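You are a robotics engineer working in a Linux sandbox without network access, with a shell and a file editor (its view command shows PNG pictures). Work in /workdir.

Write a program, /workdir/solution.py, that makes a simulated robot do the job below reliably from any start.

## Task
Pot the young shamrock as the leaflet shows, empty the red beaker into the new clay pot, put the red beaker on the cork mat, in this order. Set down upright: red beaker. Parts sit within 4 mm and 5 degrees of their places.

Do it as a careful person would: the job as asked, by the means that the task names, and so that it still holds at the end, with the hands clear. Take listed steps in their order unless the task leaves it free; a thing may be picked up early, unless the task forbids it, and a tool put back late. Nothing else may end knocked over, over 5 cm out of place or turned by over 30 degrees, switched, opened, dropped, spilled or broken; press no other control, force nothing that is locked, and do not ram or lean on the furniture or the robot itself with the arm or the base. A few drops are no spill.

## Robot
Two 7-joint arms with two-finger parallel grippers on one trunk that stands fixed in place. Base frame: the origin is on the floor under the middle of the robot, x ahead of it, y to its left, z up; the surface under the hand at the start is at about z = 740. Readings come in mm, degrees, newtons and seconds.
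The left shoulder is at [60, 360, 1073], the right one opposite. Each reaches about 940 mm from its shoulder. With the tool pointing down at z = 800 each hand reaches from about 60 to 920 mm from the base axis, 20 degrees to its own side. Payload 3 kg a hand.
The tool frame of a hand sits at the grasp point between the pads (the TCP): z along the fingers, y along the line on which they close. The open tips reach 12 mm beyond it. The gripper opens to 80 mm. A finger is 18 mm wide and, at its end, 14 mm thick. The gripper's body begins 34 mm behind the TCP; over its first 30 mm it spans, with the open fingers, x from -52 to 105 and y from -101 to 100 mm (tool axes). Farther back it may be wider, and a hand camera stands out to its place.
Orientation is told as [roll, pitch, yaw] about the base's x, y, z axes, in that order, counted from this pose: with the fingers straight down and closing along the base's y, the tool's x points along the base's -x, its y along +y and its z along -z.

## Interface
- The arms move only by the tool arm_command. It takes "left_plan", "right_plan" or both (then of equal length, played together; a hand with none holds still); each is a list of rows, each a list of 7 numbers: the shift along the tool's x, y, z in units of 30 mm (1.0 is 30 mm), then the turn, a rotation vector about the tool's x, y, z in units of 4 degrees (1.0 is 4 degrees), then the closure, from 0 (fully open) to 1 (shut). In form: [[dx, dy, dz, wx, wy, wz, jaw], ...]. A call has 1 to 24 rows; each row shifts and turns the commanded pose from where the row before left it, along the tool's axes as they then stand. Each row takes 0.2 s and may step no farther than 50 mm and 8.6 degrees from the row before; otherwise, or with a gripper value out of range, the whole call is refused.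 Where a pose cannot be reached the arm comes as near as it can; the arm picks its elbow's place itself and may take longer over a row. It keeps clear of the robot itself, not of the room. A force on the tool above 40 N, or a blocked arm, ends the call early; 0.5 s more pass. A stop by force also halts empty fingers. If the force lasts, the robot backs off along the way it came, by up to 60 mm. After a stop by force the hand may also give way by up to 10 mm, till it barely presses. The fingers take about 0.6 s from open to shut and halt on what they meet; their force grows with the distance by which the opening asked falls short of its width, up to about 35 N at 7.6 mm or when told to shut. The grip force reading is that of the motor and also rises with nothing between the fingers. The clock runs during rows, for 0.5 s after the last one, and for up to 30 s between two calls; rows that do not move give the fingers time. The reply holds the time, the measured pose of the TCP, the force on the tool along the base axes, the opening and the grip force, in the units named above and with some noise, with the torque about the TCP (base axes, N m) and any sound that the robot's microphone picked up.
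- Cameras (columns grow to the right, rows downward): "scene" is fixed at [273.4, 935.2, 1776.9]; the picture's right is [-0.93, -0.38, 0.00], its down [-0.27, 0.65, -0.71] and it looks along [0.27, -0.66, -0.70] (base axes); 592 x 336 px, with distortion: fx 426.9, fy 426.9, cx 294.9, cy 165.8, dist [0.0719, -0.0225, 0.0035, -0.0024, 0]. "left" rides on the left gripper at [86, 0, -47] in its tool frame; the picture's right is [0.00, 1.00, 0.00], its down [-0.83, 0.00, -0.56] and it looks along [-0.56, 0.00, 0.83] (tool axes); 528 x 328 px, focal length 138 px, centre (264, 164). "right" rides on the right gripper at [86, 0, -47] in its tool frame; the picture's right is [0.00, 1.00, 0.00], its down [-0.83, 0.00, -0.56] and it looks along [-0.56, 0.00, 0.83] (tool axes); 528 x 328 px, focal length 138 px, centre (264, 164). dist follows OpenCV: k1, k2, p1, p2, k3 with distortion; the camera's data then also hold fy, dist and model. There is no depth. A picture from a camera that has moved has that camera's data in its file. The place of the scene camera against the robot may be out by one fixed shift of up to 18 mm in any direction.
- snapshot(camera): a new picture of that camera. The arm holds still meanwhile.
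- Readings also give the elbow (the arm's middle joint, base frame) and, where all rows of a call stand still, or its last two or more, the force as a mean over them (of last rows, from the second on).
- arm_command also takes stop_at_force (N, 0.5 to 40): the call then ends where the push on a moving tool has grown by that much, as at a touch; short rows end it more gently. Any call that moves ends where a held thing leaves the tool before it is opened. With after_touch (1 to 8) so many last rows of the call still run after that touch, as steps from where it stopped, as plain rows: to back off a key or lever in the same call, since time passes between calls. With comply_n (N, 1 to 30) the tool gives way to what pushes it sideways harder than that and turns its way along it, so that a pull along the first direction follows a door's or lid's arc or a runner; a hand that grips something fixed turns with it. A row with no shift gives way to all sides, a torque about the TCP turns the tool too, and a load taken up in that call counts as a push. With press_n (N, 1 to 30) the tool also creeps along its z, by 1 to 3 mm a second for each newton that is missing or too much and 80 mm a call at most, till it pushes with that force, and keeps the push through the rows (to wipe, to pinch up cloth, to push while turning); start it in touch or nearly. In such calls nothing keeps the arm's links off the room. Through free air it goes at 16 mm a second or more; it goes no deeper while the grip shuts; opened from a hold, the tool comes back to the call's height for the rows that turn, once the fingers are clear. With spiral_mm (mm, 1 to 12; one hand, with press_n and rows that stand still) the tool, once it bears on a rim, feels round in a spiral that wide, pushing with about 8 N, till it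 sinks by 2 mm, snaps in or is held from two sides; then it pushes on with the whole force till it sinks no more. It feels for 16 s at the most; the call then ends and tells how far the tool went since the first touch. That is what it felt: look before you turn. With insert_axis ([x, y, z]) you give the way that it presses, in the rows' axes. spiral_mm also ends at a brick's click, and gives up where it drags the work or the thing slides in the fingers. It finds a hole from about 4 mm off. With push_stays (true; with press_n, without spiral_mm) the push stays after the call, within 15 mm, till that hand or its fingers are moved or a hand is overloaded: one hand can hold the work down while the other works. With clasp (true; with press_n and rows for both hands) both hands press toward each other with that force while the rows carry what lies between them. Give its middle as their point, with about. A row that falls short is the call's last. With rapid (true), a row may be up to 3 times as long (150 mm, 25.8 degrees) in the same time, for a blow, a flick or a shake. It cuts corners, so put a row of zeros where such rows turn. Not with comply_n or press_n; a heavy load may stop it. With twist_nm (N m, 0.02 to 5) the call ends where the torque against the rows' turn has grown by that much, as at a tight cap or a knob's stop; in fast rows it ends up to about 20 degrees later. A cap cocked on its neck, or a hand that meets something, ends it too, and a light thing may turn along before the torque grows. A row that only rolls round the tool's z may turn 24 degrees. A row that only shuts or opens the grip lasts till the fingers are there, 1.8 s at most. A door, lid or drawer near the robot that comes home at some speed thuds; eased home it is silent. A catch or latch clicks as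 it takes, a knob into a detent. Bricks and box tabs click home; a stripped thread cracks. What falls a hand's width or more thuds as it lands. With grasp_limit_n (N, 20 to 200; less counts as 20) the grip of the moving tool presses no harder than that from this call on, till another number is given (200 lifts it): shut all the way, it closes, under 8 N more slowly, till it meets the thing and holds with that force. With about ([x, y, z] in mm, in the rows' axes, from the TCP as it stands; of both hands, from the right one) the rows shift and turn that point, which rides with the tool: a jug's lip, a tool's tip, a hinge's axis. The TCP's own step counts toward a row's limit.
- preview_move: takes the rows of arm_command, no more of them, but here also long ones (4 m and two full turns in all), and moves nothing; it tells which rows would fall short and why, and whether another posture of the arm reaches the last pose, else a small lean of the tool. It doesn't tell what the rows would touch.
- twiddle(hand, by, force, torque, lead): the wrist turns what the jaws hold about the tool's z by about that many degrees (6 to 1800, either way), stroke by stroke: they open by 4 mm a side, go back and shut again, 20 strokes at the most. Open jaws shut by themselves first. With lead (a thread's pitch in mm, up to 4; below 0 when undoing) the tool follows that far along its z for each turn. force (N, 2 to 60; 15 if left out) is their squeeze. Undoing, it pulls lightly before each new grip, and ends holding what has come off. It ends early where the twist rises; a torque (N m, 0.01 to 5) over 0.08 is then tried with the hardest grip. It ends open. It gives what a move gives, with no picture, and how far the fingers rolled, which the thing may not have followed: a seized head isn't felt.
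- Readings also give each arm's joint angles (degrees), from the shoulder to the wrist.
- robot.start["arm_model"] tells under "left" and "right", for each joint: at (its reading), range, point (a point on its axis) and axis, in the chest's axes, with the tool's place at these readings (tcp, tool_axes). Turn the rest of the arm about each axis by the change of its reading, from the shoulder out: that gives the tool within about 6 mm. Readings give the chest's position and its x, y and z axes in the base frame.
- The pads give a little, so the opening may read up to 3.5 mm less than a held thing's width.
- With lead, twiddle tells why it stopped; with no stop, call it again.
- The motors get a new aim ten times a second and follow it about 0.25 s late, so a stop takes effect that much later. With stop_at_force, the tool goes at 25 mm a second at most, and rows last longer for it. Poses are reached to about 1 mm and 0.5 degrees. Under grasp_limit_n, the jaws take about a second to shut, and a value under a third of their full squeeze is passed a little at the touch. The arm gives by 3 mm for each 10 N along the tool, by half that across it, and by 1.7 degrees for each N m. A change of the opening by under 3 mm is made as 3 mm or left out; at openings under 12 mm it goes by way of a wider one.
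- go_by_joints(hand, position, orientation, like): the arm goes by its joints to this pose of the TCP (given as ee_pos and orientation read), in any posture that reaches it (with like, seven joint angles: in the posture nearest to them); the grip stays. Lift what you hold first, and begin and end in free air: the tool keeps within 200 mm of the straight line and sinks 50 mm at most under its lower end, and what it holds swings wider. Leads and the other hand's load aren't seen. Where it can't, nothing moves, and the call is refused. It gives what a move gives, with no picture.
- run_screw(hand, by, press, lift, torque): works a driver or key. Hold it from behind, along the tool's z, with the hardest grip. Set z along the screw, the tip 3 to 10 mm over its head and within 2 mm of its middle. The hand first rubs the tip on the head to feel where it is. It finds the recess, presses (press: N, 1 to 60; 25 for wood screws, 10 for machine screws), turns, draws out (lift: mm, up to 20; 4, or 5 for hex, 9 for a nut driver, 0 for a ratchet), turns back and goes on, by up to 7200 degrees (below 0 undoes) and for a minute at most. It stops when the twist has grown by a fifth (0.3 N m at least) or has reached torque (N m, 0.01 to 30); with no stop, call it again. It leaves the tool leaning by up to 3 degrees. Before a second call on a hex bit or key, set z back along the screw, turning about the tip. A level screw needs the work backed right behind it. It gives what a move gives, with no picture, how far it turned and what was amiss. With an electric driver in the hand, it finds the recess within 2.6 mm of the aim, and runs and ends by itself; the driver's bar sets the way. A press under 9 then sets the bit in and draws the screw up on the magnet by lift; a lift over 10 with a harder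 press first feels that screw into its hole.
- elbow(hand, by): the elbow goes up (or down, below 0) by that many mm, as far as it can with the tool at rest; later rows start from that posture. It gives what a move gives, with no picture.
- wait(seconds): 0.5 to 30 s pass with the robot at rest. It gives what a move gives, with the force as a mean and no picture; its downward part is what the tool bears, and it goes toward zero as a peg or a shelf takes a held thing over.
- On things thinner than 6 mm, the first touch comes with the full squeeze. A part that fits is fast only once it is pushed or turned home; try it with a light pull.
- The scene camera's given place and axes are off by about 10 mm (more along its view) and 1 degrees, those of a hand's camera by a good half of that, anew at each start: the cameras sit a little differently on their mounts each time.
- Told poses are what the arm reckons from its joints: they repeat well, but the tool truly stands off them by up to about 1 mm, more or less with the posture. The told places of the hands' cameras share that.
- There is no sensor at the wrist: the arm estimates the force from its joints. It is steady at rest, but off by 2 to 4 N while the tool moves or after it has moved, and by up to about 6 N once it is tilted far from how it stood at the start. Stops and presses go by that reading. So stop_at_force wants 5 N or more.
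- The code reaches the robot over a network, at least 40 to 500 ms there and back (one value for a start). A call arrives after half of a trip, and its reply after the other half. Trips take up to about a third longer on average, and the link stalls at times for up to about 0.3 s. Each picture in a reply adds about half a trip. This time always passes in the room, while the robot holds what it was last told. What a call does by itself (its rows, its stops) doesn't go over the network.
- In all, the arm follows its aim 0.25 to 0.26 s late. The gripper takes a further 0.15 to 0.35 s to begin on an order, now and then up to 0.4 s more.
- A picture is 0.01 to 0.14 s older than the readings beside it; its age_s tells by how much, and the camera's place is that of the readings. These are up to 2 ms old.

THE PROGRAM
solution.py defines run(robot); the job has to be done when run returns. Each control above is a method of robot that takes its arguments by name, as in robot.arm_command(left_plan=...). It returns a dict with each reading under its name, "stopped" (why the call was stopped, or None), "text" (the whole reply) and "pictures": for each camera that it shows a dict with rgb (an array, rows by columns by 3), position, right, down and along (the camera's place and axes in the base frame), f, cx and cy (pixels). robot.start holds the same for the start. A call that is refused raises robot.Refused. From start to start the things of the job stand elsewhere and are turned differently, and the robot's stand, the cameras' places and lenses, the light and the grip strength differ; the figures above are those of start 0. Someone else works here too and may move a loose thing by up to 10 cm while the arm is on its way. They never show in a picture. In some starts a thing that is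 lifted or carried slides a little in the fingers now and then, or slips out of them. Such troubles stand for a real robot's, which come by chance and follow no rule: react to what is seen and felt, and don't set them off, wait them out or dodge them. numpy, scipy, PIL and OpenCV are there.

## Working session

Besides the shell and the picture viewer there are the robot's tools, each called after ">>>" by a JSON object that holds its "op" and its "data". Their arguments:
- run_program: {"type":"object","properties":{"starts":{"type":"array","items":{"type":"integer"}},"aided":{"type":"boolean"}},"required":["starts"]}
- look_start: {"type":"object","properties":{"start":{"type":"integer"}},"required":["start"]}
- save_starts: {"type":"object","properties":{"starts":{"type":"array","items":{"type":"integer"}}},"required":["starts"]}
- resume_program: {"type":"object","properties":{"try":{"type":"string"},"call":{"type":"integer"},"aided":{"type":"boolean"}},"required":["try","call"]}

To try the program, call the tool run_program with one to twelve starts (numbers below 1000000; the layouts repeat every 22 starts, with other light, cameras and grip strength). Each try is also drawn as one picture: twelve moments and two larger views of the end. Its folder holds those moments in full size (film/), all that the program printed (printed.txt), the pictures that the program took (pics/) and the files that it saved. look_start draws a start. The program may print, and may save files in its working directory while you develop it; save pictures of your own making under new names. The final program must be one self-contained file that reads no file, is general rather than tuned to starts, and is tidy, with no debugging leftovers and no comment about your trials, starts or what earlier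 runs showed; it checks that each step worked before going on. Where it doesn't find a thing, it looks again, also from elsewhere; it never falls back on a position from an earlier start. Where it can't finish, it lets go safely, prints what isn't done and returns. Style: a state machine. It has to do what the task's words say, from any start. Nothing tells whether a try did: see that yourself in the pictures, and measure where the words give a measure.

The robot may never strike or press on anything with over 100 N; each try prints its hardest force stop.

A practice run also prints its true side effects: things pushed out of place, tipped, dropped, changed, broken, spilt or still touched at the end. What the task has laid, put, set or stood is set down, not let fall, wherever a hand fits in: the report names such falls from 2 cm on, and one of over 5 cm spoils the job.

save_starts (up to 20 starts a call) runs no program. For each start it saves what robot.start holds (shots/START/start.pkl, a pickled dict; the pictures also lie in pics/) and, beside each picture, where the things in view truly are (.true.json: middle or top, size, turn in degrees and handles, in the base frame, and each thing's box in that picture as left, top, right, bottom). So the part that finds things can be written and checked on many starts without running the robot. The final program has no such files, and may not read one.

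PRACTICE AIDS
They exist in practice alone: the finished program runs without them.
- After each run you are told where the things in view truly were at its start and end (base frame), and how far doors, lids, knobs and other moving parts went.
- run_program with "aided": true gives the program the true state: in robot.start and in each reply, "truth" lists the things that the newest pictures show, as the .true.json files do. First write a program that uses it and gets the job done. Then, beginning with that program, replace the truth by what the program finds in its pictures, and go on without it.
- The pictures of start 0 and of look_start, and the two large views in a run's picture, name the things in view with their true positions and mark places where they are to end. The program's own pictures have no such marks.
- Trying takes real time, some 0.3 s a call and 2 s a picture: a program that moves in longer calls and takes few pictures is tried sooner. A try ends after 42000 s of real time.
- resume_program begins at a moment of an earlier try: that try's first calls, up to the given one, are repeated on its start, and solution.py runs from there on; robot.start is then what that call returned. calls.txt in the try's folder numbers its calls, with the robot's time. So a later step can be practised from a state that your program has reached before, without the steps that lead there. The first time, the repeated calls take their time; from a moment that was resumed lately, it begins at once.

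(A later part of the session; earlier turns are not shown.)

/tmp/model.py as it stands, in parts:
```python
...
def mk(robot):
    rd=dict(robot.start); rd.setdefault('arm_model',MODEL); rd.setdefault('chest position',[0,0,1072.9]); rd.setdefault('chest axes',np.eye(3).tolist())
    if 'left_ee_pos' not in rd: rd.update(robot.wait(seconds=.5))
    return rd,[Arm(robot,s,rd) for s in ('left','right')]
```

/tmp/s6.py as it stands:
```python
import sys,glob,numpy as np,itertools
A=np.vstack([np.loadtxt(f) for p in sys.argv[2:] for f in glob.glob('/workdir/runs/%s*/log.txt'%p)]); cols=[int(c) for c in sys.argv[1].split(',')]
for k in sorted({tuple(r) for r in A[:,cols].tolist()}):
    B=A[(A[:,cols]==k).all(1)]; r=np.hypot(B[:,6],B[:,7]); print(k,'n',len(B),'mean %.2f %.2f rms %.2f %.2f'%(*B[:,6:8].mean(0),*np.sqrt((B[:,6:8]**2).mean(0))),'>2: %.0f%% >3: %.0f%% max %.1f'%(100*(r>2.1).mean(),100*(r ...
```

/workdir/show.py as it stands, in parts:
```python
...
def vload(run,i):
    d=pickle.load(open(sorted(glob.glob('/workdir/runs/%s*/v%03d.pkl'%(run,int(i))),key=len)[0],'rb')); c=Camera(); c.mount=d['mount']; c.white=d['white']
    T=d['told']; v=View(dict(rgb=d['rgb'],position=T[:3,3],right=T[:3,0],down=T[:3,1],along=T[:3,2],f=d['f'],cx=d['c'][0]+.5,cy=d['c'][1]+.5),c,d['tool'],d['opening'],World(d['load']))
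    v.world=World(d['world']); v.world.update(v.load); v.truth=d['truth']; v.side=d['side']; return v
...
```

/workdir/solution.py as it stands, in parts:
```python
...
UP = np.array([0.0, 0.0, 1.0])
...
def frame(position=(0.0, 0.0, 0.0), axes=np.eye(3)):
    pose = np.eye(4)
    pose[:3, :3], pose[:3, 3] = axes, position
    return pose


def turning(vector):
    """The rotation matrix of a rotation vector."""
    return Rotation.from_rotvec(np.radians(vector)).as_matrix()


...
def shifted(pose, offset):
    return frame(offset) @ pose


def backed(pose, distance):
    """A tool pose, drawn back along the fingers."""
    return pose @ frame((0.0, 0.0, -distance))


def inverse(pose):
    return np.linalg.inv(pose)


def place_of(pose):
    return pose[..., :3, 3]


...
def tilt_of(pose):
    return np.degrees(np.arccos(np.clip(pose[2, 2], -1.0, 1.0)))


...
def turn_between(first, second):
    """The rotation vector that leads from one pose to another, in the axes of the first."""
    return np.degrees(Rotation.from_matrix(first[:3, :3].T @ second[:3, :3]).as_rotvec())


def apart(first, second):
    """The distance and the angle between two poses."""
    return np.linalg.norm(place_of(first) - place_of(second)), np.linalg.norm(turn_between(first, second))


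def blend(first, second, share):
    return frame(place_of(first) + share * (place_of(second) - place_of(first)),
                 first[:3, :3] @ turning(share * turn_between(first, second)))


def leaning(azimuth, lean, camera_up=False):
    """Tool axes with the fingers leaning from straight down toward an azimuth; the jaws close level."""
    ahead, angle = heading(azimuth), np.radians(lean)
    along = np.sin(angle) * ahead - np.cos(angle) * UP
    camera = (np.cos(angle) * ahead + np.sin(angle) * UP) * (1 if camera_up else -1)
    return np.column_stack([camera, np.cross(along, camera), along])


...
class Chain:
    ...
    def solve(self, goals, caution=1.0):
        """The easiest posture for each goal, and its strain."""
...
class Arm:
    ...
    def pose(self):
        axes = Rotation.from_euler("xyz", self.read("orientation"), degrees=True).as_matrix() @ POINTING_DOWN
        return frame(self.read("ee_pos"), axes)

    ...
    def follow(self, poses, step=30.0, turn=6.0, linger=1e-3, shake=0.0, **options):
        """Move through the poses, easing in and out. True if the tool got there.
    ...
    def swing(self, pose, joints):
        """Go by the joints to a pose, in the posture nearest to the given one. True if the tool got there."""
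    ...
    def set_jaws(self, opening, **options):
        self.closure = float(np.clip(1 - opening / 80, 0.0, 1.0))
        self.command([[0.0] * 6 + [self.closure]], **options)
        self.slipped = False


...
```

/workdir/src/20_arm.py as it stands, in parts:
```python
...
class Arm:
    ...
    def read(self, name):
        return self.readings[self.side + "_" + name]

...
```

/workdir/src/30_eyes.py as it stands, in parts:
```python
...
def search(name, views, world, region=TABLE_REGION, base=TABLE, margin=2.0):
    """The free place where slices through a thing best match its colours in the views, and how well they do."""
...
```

```bash
cd /workdir; python3 /tmp/s6.py 1,3 077; awk '{printf "%s | ", $0} NR%4==0{print ""}' runs/077_start19/log.txt
```

```text
(0.0, 0.0) n 25 mean 0.15 -0.28 rms 0.60 1.55 >2: 4% >3: 4% max 7.6
(0.0, 7.0) n 11 mean 0.10 0.25 rms 0.34 0.50 >2: 0% >3: 0% max 1.4
(1.0, 0.0) n 22 mean -0.05 0.07 rms 1.05 1.07 >2: 14% >3: 9% max 4.2
(1.0, 7.0) n 12 mean 0.72 -0.68 rms 1.59 3.71 >2: 67% >3: 67% max 7.1
1 1 0 7 53.6 3 2.0 2.4 -28.0 | 1 0 0 0 54.0 0 0.0 0.0 -27.0 | 0 1 0 0 53.9 0 0.0 -0.1 -28.0 | 0 0 0 7 53.6 0 1.0 -0.1 -28.0 | 
0 0 0 0 53.6 0 0.0 0.0 -29.0 | 1 1 0 7 53.7 2 1.4 -3.9 -27.0 | 0 1 0 0 53.8 0 0.0 1.3 -28.0 | 0 0 0 0 53.6 0 0.0 0.1 -27.0 | 
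1 1 0 0 53.9 0 -2.5 1.2 -27.0 | 1 0 0 7 53.8 0 0.0 0.1 -27.0 | 1 0 0 0 53.6 0 -1.0 0.0 -26.0 | 0 1 0 0 53.8 0 -1.0 0.0 -28.0 | 
1 1 0 7 53.4 0 -0.8 -1.3 -27.0 | 1 0 0 0 53.8 0 0.0 -0.2 -27.0 | 1 0 0 7 53.5 0 0.0 0.1 -27.0 | 0 1 0 0 53.9 0 0.4 -1.0 -27.0 | 
0 0 0 0 53.4 0 1.0 0.2 -27.0 | 0 0 0 0 53.3 0 1.0 -1.1 -28.0 | 1 1 0 7 53.7 1 0.0 0.4 -28.0 | 1 0 0 7 53.9 0 0.0 0.1 -27.0 | 
0 1 0 0 53.7 0 0.4 0.8 -27.0 | 0 0 0 0 53.4 0 0.0 1.0 -28.0 | 0 0 0 0 53.3 0 0.0 0.1 -28.0 | 0 0 0 0 53.3 0 0.0 -0.0 -28.0 | 
1 1 0 0 53.8 0 0.6 0.8 -28.0 | 0 1 0 7 53.8 2 3.9 2.6 -28.0 | 0 0 0 0 53.5 0 2.0 -7.3 -29.0 | 1 1 0 0 53.5 0 1.1 0.8 -28.0 | 
0 1 0 0 53.9 0 0.0 -0.0 -27.0 | 1 1 0 0 53.6 0 1.0 1.0 -27.0 | 1 0 0 0 53.9 0 0.0 -0.0 -28.0 | 1 0 0 7 54.0 0 0.0 0.0 -27.0 | 
0 1 0 0 53.6 0 0.0 -0.1 -28.0 | 1 1 0 7 53.3 3 1.1 3.3 -26.0 | 0 1 0 7 54.0 1 0.4 -7.1 -30.0 | 0 0 0 0 53.4 0 0.0 0.0 -28.0 | 
1 1 0 0 53.7 0 3.0 0.3 -27.0 | 1 0 0 0 53.5 0 0.0 0.0 -27.0 | 1 0 0 0 53.7 0 0.0 -0.1 -27.0 | 1 0 0 0 53.6 0 -0.9 1.2 -28.0 | 
1 0 0 7 53.8 0 -0.3 1.0 -27.0 | 1 0 0 0 53.9 0 1.0 0.2 -27.0 | 0 1 0 0 53.9 0 -1.5 -3.9 -28.0 | 1 1 0 7 53.8 1 -1.4 -5.6 -27.0 | 
0 1 0 0 53.7 0 -0.9 -0.3 -27.0 | 1 1 0 7 53.6 1 -0.8 1.1 -27.0 | 0 1 0 7 53.8 0 0.0 -0.0 -27.0 | 0 0 0 0 53.9 0 0.0 0.1 -28.0 | 
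0 0 0 0 53.6 0 0.1 -1.1 -28.0 | 1 1 0 7 53.7 3 0.8 4.5 -27.0 | 0 1 0 0 53.6 0 0.0 -0.1 -27.0 | 0 0 0 7 53.5 0 0.0 0.1 -27.0 | 
0 0 0 7 53.7 0 0.0 0.1 -28.0 | 0 0 0 0 53.7 0 0.0 -0.0 -28.0 | 1 1 0 0 53.6 0 0.0 0.0 -28.0 | 1 0 0 0 53.5 0 0.0 -0.2 -27.0 | 
0 1 0 0 53.6 0 0.0 0.1 -27.0 | 1 1 0 0 53.4 0 -1.3 0.6 -26.0 | 1 0 0 0 54.0 0 0.0 0.1 -27.0 | 1 0 0 0 53.7 0 0.5 -0.9 -27.0 | 
1 0 0 7 53.8 0 0.4 1.3 -27.0 | 1 0 0 7 53.9 0 0.0 0.0 -27.0 | 0 1 0 0 53.8 0 0.0 0.0 -27.0 | 0 0 0 0 53.2 0 -0.0 1.0 -28.0 | 
1 1 0 0 53.8 0 0.0 0.0 -26.0 | 1 0 0 7 53.9 0 0.0 -0.0 -27.0 | 1 0 0 0 53.7 0 0.0 0.0 -27.0 | 0 1 0 0 53.9 0 -0.0 -1.0 -27.0 | 
1 1 0 7 53.2 2 2.0 -4.6 -27.0 | 0 1 0 0 53.9 0 -0.5 1.2 -28.0 | 
```

```bash
cd /workdir && cat > /tmp/d6.py <<'E'
exec(open('/tmp/e4.py').read().split("if __name__=='__main__':\n    if not")[0])
import re
for f in sorted(glob.glob('/workdir/runs/0[56][28]_*/log.txt')):
    r=f.split('/')[-2]
    if r[:3] not in('052','068'): continue
    for l in open(f):
        m=re.search(r'confirm v(\d+) (drai|coir)',l)
        if m: pick=m[1]
        m=re.search(r'weigh_up v(\d+)',l)
        if m: last=m[1]
        m=re.search(r'REL (drai|coir) g(\d+) o(\S+) t(\d+) (\S+) (\S+) (\S+) > (\S+) (\S+) (\S+)',l)
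        if m:
            a=np.array(m.groups()[4:],float); d=a[3:]-a[:3]
            if d[2]<-5:
                p,q=vload(r,pick).tool,vload(r,last).tool; roll=lambda P:np.degrees(P[2,1]); pitch=lambda P:np.degrees(np.arcsin(P[2,0]))
                print(r[4:],m[1],'g'+m[2],'roll %.2f -> %.2f  pitch %.2f -> %.2f'%(roll(p),roll(q),pitch(p),pitch(q)),d.round(1))
E
python3 /tmp/d6.py
```

```text
start10 drai g2 roll 0.00 -> -0.30  pitch -7.10 -> -7.20 [  0.   0. -32.]
start10 coir g9 roll -0.26 -> -0.17  pitch 30.00 -> 29.90 [  0.4   0.9 -37. ]
start11 drai g4 roll -0.00 -> -0.29  pitch -14.00 -> -13.90 [  0.1   1.4 -34. ]
start11 coir g9 roll -0.09 -> 0.43  pitch 29.70 -> 30.00 [ -0.6   1.3 -35. ]
start12 drai g1 roll -0.00 -> 0.10  pitch -0.10 -> 0.10 [ -0.2   0.9 -29. ]
start12 coir g0 roll 0.30 -> 0.10  pitch -0.10 -> -0.10 [ -0.5   2.2 -17. ]
start13 drai g1 roll 0.10 -> -0.40  pitch 0.20 -> -0.30 [  0.   0. -28.]
start13 coir g0 roll 0.10 -> -0.10  pitch 0.00 -> -0.10 [  0.1  -1.  -17. ]
start8 drai g3 roll 0.30 -> 0.10  pitch 6.90 -> 7.40 [  0.3  -1.4 -31. ]
start8 coir g9 roll -0.09 -> 0.00  pitch 30.10 -> 30.30 [  1.4  -2.6 -36. ]
start14 drai g4 roll 0.10 -> -0.10  pitch -14.00 -> -13.40 [  0.6   0.8 -35. ]
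start14 coir g5 roll 0.19 -> -0.48  pitch 14.30 -> 14.30 [ -0.1  -1.  -23. ]
start15 drai g2 roll 0.30 -> 0.10  pitch -7.10 -> -7.20 [ -1.2  -2.9 -29. ]
start15 coir g3 roll -0.10 -> -0.10  pitch 7.00 -> 7.00 [ -0.1  -1.  -17. ]
start16 drai g1 roll -0.10 -> 0.20  pitch 0.00 -> -0.10 [  0.   0. -29.]
start16 coir g1 roll -0.10 -> 0.00  pitch -0.40 -> 0.20 [ -1.   -2.1 -17. ]
start17 drai g2 roll 0.40 -> -0.20  pitch -7.10 -> -6.90 [ -0.3   1.4 -32. ]
start17 coir g2 roll 0.10 -> -0.10  pitch -6.80 -> -7.30 [  0.   0. -21.]
start18 drai g1 roll 0.20 -> -0.10  pitch -0.20 -> -0.20 [ -1.8  -1.3 -30. ]
start18 coir g6 roll 0.37 -> -0.28  pitch -21.80 -> -21.70 [  0.   0. -30.]
start19 drai g1 roll 0.10 -> -0.30  pitch 0.00 -> -0.10 [  0.1  -4.5 -27. ]
start19 coir g8 roll -0.17 -> 0.17  pitch -30.20 -> -29.70 [  0.   0. -33.]
start20 drai g2 roll 0.30 -> 0.00  pitch -6.70 -> -7.00 [  0.   0. -32.]
start20 coir g1 roll 0.20 -> 0.10  pitch -0.20 -> -0.20 [  0.   0. -16.]
start21 drai g4 roll -0.10 -> 0.00  pitch -14.10 -> -14.00 [  0.8  -0.4 -34. ]
start21 coir g7 roll 0.09 -> -0.28  pitch 21.90 -> 22.00 [  1.3  -1.9 -28. ]
```

```bash
cd /workdir && cat > /tmp/x_s.py <<'E'
import os as _os
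def run(robot):
    rd,arms=mk(robot); arm=arms[0]; rng=np.random.default_rng(SEED); f=open('log.txt','w'); t0=_os.times().elapsed
    def T(k=NAME):
        t=[t for t in rd['truth'] if t['name']==k][0]; T.tilt=t['tilt']; return np.array(t['centre'],float)
    A=T(); B=T('glazed saucer'); spots=[(A*(1,1,0)+UP*740),(B*(1,1,0)+UP*745)]; where=0; half=6
    tool=frame(spots[0]+UP*200,leaning(0,0)); arm.swing(tool,arm.chain.solve(tool[None])[0][0]); arm.set_jaws(70); robot.snapshot(camera='left'); rd.update(robot.wait(seconds=.5))
    rp=lambda P:(np.degrees(P[2,1]),np.degrees(np.arcsin(P[2,0])))
    for k in range(N):
        b=T(); depth=4; off=rng.normal(0,1,3)*(1,1,0)
        tool=backed(frame((b[0],b[1],spots[where][2]+2*half-depth),leaning(rng.uniform(-15,15),0)),10)@frame(off)
        arm.follow([shifted(tool,UP*15),tool] if k==0 else [tool],step=20); arm.set_jaws(0,grasp_limit_n=20)
        P=arm.pose; c=T(); where=1; tilt=rng.choice(TILT)*rng.choice((-1,1)); axis=rng.random()<PY
        end=shifted(P,spots[where]+UP*(half+H)-c+rng.uniform(-.5,.5,3))@frame(axes=turning((0,tilt,0) if axis else (tilt,0,0)))
        arm.follow([shifted(P,UP*70),shifted(end,UP*50),end] if k==0 else [end],step=20); e1=turn_between(end,arm.pose)
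        var=rng.integers(len(VARS)); VARS[var][0](arm,end); a=T(); o=arm.opening; tl=T.tilt; Q=arm.pose; e2=turn_between(end,Q)
        VARS[var][1](arm); b=T(); arm.closure=1-70/80
        print(int(axis),abs(tilt),var,tilt,o,tl,'%.1f %.1f %.1f'%((b-a)@np.cross(arm.pose[:3,1],UP),(b-a)@arm.pose[:3,1],(b-a)[2]),*np.round([*rp(P),*rp(Q),*e1[:2],*e2[:2]],2),file=f,flush=True)
        if _os.times().elapsed-t0>LIMIT: break
NAME='drainage disc'; SEED=4; N=1000; H=28; LIMIT=330; TILT=(0,.5,1,2); PY=.25
def staged(*s): return lambda arm:[arm.set_jaws(x) for x in s]
none=lambda arm,end:0
VARS=[(none,staged(57,62))]
E
cat src/*.py /tmp/model.py /tmp/x_s.py > solution.py
```

```text
(no output)
```

>>> {"op": "run_program", "data": {"starts": [19], "aided": true}}

```text
start 19: the program ran to its end; ended at 560 s after 374 calls; force stops 0; side effects: none; picture: runs/078_start19/film.png
truly, at the start (base frame, mm): wooden pot stand middle [766.0, 30.0, 750.0], turned -2.0 degrees; yellow name label middle [616.0, -68.0, 769.0], turned -73.0 degrees; glazed saucer middle [581.0, 285.0, 753.0], turned -114.0 degrees; new clay pot middle [802.0, 271.0, 783.0], turned -66.0 degrees; drainage disc middle [566.0, 469.0, 746.0], turned 144.0 degrees; coir disc middle [919.0, 421.0, 747.0], turned 4.0 degrees; young shamrock middle [877.0, -241.0, 763.0], turned 70.0 degrees; red beaker middle [754.0, -204.0, 810.0], turned -40.0 degrees; cork mat top [777.0, -384.0, 745.0], turned -10.0 degrees
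truly, at the end (base frame, mm): wooden pot stand middle [766.0, 30.0, 750.0], turned -2.0 degrees; yellow name label middle [616.0, -68.0, 769.0], turned -73.0 degrees; glazed saucer middle [582.0, 286.0, 754.0], turned -116.0 degrees; new clay pot middle [802.0, 271.0, 783.0], turned -66.0 degrees; drainage disc middle [581.0, 284.0, 752.0], turned 143.0 degrees; coir disc middle [919.0, 421.0, 747.0], turned 4.0 degrees; young shamrock middle [877.0, -241.0, 763.0], turned 70.0 degrees; red beaker middle [754.0, -204.0, 810.0], turned -40.0 degrees; cork mat top [777.0, -384.0, 745.0], turned -10.0 degrees; little label block middle [616.0, -68.0, 750.0], turned -73.0 degrees
```

```bash
cd /workdir; python3 /tmp/s6.py 0,1 078; python3 - <<'E'
import numpy as np
A=np.loadtxt('/workdir/runs/078_start19/log.txt')
for ax in (0,1):
    B=A[A[:,0]==ax]; t=B[:,11+ax]-B[:,9+ax]; o=np.argsort(t)
    print(' '.join('%.1f(%.0f,%.0f)'%(t[i],*B[i,6:8]) for i in o))
print(A[:,13:15].std(0))
E
```

```text
(0.0, 0.0) n 21 mean -0.04 -0.34 rms 0.70 0.71 >2: 0% >3: 0% max 2.0
(0.0, 0.5) n 13 mean -0.28 0.05 rms 0.67 1.49 >2: 8% >3: 8% max 4.4
(0.0, 1.0) n 11 mean -0.35 -1.62 rms 2.05 6.58 >2: 82% >3: 64% max 11.8
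(0.0, 2.0) n 13 mean -0.35 0.32 rms 0.84 4.77 >2: 92% >3: 85% max 6.9
(1.0, 0.0) n 5 mean 0.34 -0.18 rms 0.64 0.78 >2: 0% >3: 0% max 1.4
(1.0, 0.5) n 5 mean 0.98 -0.28 rms 2.33 0.65 >2: 20% >3: 20% max 5.0
(1.0, 1.0) n 4 mean 2.12 -0.55 rms 6.57 0.71 >2: 75% >3: 75% max 10.4
(1.0, 2.0) n 2 mean 2.85 -1.25 rms 2.97 1.41 >2: 50% >3: 50% max 4.2
-2.4(-1,7) -1.9(0,5) -1.8(-0,6) -1.8(0,6) -1.5(1,6) -1.5(-1,2) -0.9(0,-8) -0.8(0,-2) -0.7(0,-4) -0.7(-6,-10) -0.7(0,-2) -0.7(0,0) -0.6(-0,3) -0.6(2,-10) -0.5(0,0) -0.5(-0,1) -0.4(-1,-0) -0.4(-1,1) -0.3(0,0) -0.1(0,-0) 0.0(-0,-1) 0.0(1,0) -0.0(-0,-1) 0.0(0,-0) 0.0(1,1) 0.0(-1,0) 0.0(-2,0) 0.0(1,0) 0.0(1,0) 0.0(0,-0) 0.0(0,-0) 0.0(0,0) 0.0(0,-1) 0.0(0,0) 0.0(-1,-0) 0.0(-0,-1) 0.0(-1,-1) 0.0(0,0) 0.0(1,-1) 0.1(-1,2) 0.1(0,-0) 0.4(0,1) 0.4(0,-2) 0.4(0,-0) 0.7(-1,-0) 0.7(1,-3) 0.7(0,1) 0.7(-1,-4) 0.9(-2,9) 1.1(-0,-2) 1.1(1,10) 1.6(-1,-4) 1.6(-2,-5) 1.8(-0,-3) 2.1(0,-5) 2.2(-1,-4) 2.2(1,-2) 2.3(-0,-4)
-0.9(4,-1) -0.7(10,-1) -0.4(0,0) -0.4(-1,-1) 0.0(0,-1) 0.0(-0,-1) 0.0(0,0) 0.0(1,1) 0.1(-0,-1) 0.1(1,0) 0.5(1,-0) 0.7(1,0) 0.7(5,0) 0.9(-7,-1) 1.7(4,-2) 1.9(2,-1)
[0.20976873 0.15419624]
```

```bash
cd /workdir
python3 - <<'E'
import numpy as np
A=np.loadtxt('/workdir/runs/078_start19/log.txt'); B=A[(A[:,0]==0)&(A[:,1]<=.5)]
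print(' '.join('%.1f>%.1f(%.0f)'%(b[9],b[11],b[7]) for b in B[np.argsort(B[:,11])]))
E
cat > /tmp/x_t.py <<'E'
def run(robot):
    rd,arms=mk(robot); rng=np.random.default_rng(0)
    for arm in arms:
      for k in range(6):
        tool=frame((rng.uniform(560,780),arm.outward*rng.uniform(150,400),960),leaning(rng.uniform(-40,40),rng.choice((0,14,22))))
        arm.follow([shifted(tool,UP*40)],step=45,turn=8); arm.follow([tool],step=5,stop_at_force=7); s=''
        for j in range(4):
            s+=' | %5.2f %5.2f d%.1f'%(*turn_between(tool,arm.pose)[:2],apart(tool,arm.pose)[0]); arm.follow([tool])
        print(s)
E
cat src/*.py /tmp/model.py /tmp/x_t.py > solution.py
```

```text
-0.1>-0.9(-2) -0.3>-0.8(1) -0.1>-0.6(0) -0.1>-0.5(1) -0.5>-0.5(0) -0.1>-0.4(0) -0.0>-0.4(-0) -0.2>-0.2(0) -0.2>-0.2(1) -0.2>-0.2(0) -0.2>-0.2(-0) -0.2>-0.2(-1) -0.3>-0.2(2) -0.1>-0.1(-1) -0.1>-0.1(0) -0.1>-0.1(0) -0.1>-0.1(-1) -0.1>-0.1(-1) 0.0>0.0(0) 0.1>0.0(-0) 0.0>-0.0(-1) 0.1>0.1(-0) -0.3>0.1(-2) 0.1>0.1(-0) 0.1>0.1(0) 0.2>0.2(-1) 0.2>0.2(0) 0.1>0.2(-0) 0.3>0.3(-0) -0.3>0.4(-0) 0.1>0.5(-0) -0.1>0.6(-4) -0.1>0.6(1) 0.3>0.7(1)
```

>>> {"op": "run_program", "data": {"starts": [19], "aided": true}}

```text
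start 19: the program ran to its end; ended at 113 s after 72 calls; force stops 0; side effects: none; picture: runs/079_start19/film.png
truly, at the start (base frame, mm): wooden pot stand middle [766.0, 30.0, 750.0], turned -2.0 degrees; yellow name label middle [616.0, -68.0, 769.0], turned -73.0 degrees; glazed saucer middle [581.0, 285.0, 753.0], turned -114.0 degrees; new clay pot middle [802.0, 271.0, 783.0], turned -66.0 degrees; drainage disc middle [566.0, 469.0, 746.0], turned 144.0 degrees; coir disc middle [919.0, 421.0, 747.0], turned 4.0 degrees; young shamrock middle [877.0, -241.0, 763.0], turned 70.0 degrees; red beaker middle [754.0, -204.0, 810.0], turned -40.0 degrees; cork mat top [777.0, -384.0, 745.0], turned -10.0 degrees
truly, at the end (base frame, mm): wooden pot stand middle [766.0, 30.0, 750.0], turned -2.0 degrees; yellow name label middle [616.0, -68.0, 769.0], turned -73.0 degrees; glazed saucer middle [581.0, 285.0, 753.0], turned -114.0 degrees; new clay pot middle [802.0, 271.0, 783.0], turned -66.0 degrees; drainage disc middle [566.0, 469.0, 746.0], turned 144.0 degrees; coir disc middle [919.0, 421.0, 747.0], turned 4.0 degrees; young shamrock middle [877.0, -241.0, 763.0], turned 70.0 degrees; red beaker middle [754.0, -204.0, 810.0], turned -40.0 degrees; cork mat top [777.0, -384.0, 745.0], turned -10.0 degrees; second young leaf tuft middle [851.0, -232.0, 834.0], turned to 0.0 degrees (shut -45.0, open 60.0); third young leaf tuft middle [861.0, -262.0, 838.0], turned to 0.0 degrees (shut -45.0, open 60.0); cork mat middle [777.0, -384.0, 743.0], turned -10.0 degrees; fourth young leaf tuft middle [891.0, -263.0, 836.0], turned to 0.0 degrees (shut -45.0, open 60.0); first young leaf tuft middle [879.0, -212.0, 830.0], turned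 to 0.0 degrees (shut -45.0, open 60.0); fifth young leaf tuft middle [903.0, -234.0, 834.0], turned to 0.0 degrees (shut -45.0, open 60.0); little label block middle [616.0, -68.0, 750.0], turned -73.0 degrees
truly, parts that move: second young leaf tuft turns from -45 (shut) to 60 (open) degrees: 0 at the start, 0 to 0 on the way, 0 at the end; third young leaf tuft turns from -45 (shut) to 60 (open) degrees: 0 at the start, 0 to 0 on the way, 0 at the end; first young leaf tuft turns from -45 (shut) to 60 (open) degrees: 0 at the start, 0 to 0 on the way, 0 at the end; fifth young leaf tuft turns from -45 (shut) to 60 (open) degrees: 0 at the start, 0 to 0 on the way, 0 at the end; fourth young leaf tuft turns from -45 (shut) to 60 (open) degrees: 0 at the start, 0 to 0 on the way, 0 at the end
 | -0.10 -0.10 d0.4 | -0.10 -0.10 d0.6 | -0.10 -0.10 d0.7 |  0.20 -0.00 d0.6
 |  0.00  0.00 d0.5 |  0.00  0.00 d0.5 |  0.00  0.00 d0.5 |  0.00  0.00 d1.0
 | -0.20  0.30 d1.4 |  0.20 -0.30 d0.9 |  0.30  0.20 d1.1 | -0.20  0.30 d0.7
 |  0.12  0.20 d0.9 |  0.12  0.10 d1.1 | -0.12  0.10 d0.7 |  0.22 -0.30 d1.0
 |  0.00 -0.20 d1.1 | -0.00 -0.20 d0.6 |  0.10  0.30 d0.4 |  0.00 -0.10 d0.5
 | -0.06  0.00 d0.4 | -0.06  0.00 d0.3 |  0.06  0.00 d0.7 |  0.06  0.00 d0.4
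 |  0.10  0.30 d0.3 | -0.10 -0.20 d0.7 | -0.10 -0.10 d0.8 |  0.10  0.30 d1.3
 |  0.02  0.10 d0.2 |  0.12  0.00 d0.5 |  0.02  0.00 d0.9 |  0.12  0.00 d1.2
 |  0.25 -0.10 d0.8 | -0.17  0.10 d0.9 | -0.17  0.10 d0.8 |  0.29 -0.20 d0.4
 | -0.07  0.00 d0.7 |  0.06 -0.00 d0.7 |  0.06 -0.00 d0.9 |  0.01 -0.00 d1.0
 | -0.00 -0.10 d0.7 | -0.00 -0.20 d0.8 | -0.40  0.40 d1.0 | -0.10 -0.10 d0.4
 |  0.22 -0.10 d0.4 |  0.22 -0.10 d0.6 |  0.06  0.40 d0.2 | -0.33 -0.30 d0.7
```

```bash
cd /workdir && cat > /tmp/x_t.py <<'E'
def run(robot):
    rd,arms=mk(robot); rng=np.random.default_rng(1); R={}
    for arm in arms:
      for k in range(12):
        tool=frame((rng.uniform(560,780),arm.outward*rng.uniform(150,400),960),leaning(rng.uniform(-40,40),rng.choice((0,14,22))))
        arm.follow([shifted(tool,UP*10)],step=45,turn=8); arm.follow([tool],step=5); s=[]; g=(.4,.7,1)[k%3]
        for j in range(6):
            s.append((tilt_of(arm.pose@inverse(tool)),np.linalg.norm(place_of(arm.pose-tool)[:2]))); arm.follow([blend(arm.pose,tool,g)])
        R.setdefault(g,[]).append(s)
    for g,a in R.items():
        a=np.array(a); print(g,'tilt',a[...,0].mean(0).round(2),'miss',a[...,1].mean(0).round(2),'best tilt',a[...,0].min(1).round(2),'best both',np.maximum(a[...,0]/.15,a[...,1]/.6).min(1).round(1))
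E
cat src/*.py /tmp/model.py /tmp/x_t.py > solution.py
```

```text
(no output)
```

>>> {"op": "run_program", "data": {"starts": [15]}}

```text
start 15: the program ran to its end; ended at 282 s after 192 calls; force stops 0; side effects: none; picture: runs/080_start15/film.png
truly, at the start (base frame, mm): wooden pot stand middle [812.0, -82.0, 750.0], turned -110.0 degrees; yellow name label middle [609.0, -144.0, 769.0], turned -70.0 degrees; glazed saucer middle [604.0, 166.0, 753.0], turned 111.0 degrees; new clay pot middle [829.0, 148.0, 783.0], turned -73.0 degrees; drainage disc middle [755.0, 321.0, 746.0], turned 152.0 degrees; coir disc middle [630.0, 384.0, 747.0], turned 109.0 degrees; young shamrock middle [803.0, -316.0, 763.0], turned 89.0 degrees; red beaker middle [762.0, -401.0, 810.0], turned 75.0 degrees; cork mat top [651.0, -374.0, 745.0], turned -86.0 degrees; second young leaf tuft middle [775.0, -316.0, 834.0], turned to 0.0 degrees (shut -45.0, open 60.0); third young leaf tuft middle [795.0, -341.0, 838.0], turned to 0.0 degrees (shut -45.0, open 60.0); first young leaf tuft middle [795.0, -288.0, 830.0], turned to 0.0 degrees (shut -45.0, open 60.0); little label block middle [609.0, -144.0, 750.0], turned -70.0 degrees; cork mat middle [651.0, -374.0, 743.0], turned -86.0 degrees; fifth young leaf tuft middle [826.0, -301.0, 834.0], turned to 0.0 degrees (shut -45.0, open 60.0); fourth young leaf tuft middle [824.0, -333.0, 836.0], turned to 0.0 degrees (shut -45.0, open 60.0)
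truly, at the end (base frame, mm): wooden pot stand middle [812.0, -82.0, 750.0], turned -110.0 degrees; yellow name label middle [609.0, -144.0, 769.0], turned -70.0 degrees; glazed saucer middle [604.0, 166.0, 753.0], turned 111.0 degrees; new clay pot middle [829.0, 148.0, 783.0], turned -73.0 degrees; drainage disc middle [755.0, 321.0, 746.0], turned 152.0 degrees; coir disc middle [630.0, 384.0, 747.0], turned 109.0 degrees; young shamrock middle [803.0, -316.0, 763.0], turned 89.0 degrees; red beaker middle [762.0, -401.0, 810.0], turned 75.0 degrees; cork mat top [651.0, -374.0, 745.0], turned -86.0 degrees; second young leaf tuft middle [775.0, -316.0, 834.0], turned to 0.0 degrees (shut -45.0, open 60.0); third young leaf tuft middle [795.0, -341.0, 838.0], turned to 0.0 degrees (shut -45.0, open 60.0); cork mat middle [651.0, -374.0, 743.0], turned -86.0 degrees; first young leaf tuft middle [795.0, -288.0, 830.0], turned to 0.0 degrees (shut -45.0, open 60.0); fourth young leaf tuft middle [824.0, -333.0, 836.0], turned to 0.0 degrees (shut -45.0, open 60.0); fifth young leaf tuft middle [826.0, -301.0, 834.0], turned to 0.0 degrees (shut -45.0, open 60.0); little label block middle [609.0, -144.0, 750.0], turned -70.0 degrees
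truly, parts that move: second young leaf tuft turns from -45 (shut) to 60 (open) degrees: 0 at the start, 0 to 0 on the way, 0 at the end; third young leaf tuft turns from -45 (shut) to 60 (open) degrees: 0 at the start, 0 to 0 on the way, 0 at the end; first young leaf tuft turns from -45 (shut) to 60 (open) degrees: 0 at the start, 0 to 0 on the way, 0 at the end; fifth young leaf tuft turns from -45 (shut) to 60 (open) degrees: 0 at the start, 0 to 0 on the way, 0 at the end; fourth young leaf tuft turns from -45 (shut) to 60 (open) degrees: 0 at the start, 0 to 0 on the way, 0 at the end
0.4 tilt [0.23 0.23 0.19 0.18 0.18 0.19] miss [0.45 0.54 0.55 0.48 0.43 0.4 ] best tilt [0.2  0.09 0.09 0.1  0.2  0.14 0.28 0.22] best both [1.3 0.6 0.6 0.7 1.3 0.9 1.9 1.5]
0.7 tilt [0.19 0.32 0.18 0.25 0.23 0.2 ] miss [0.42 0.38 0.41 0.44 0.39 0.41] best tilt [0.09 0.   0.2  0.09 0.22 0.14 0.14 0.2 ] best both [0.6 0.3 1.3 0.6 1.5 0.9 0.9 1.3]
1 tilt [0.22 0.19 0.24 0.37 0.21 0.24] miss [0.48 0.4  0.51 0.54 0.5  0.56] best tilt [0.34 0.2  0.1  0.1  0.14 0.1  0.27 0.14] best both [2.3 1.3 0.7 0.6 0.9 0.7 1.8 0.9]
```

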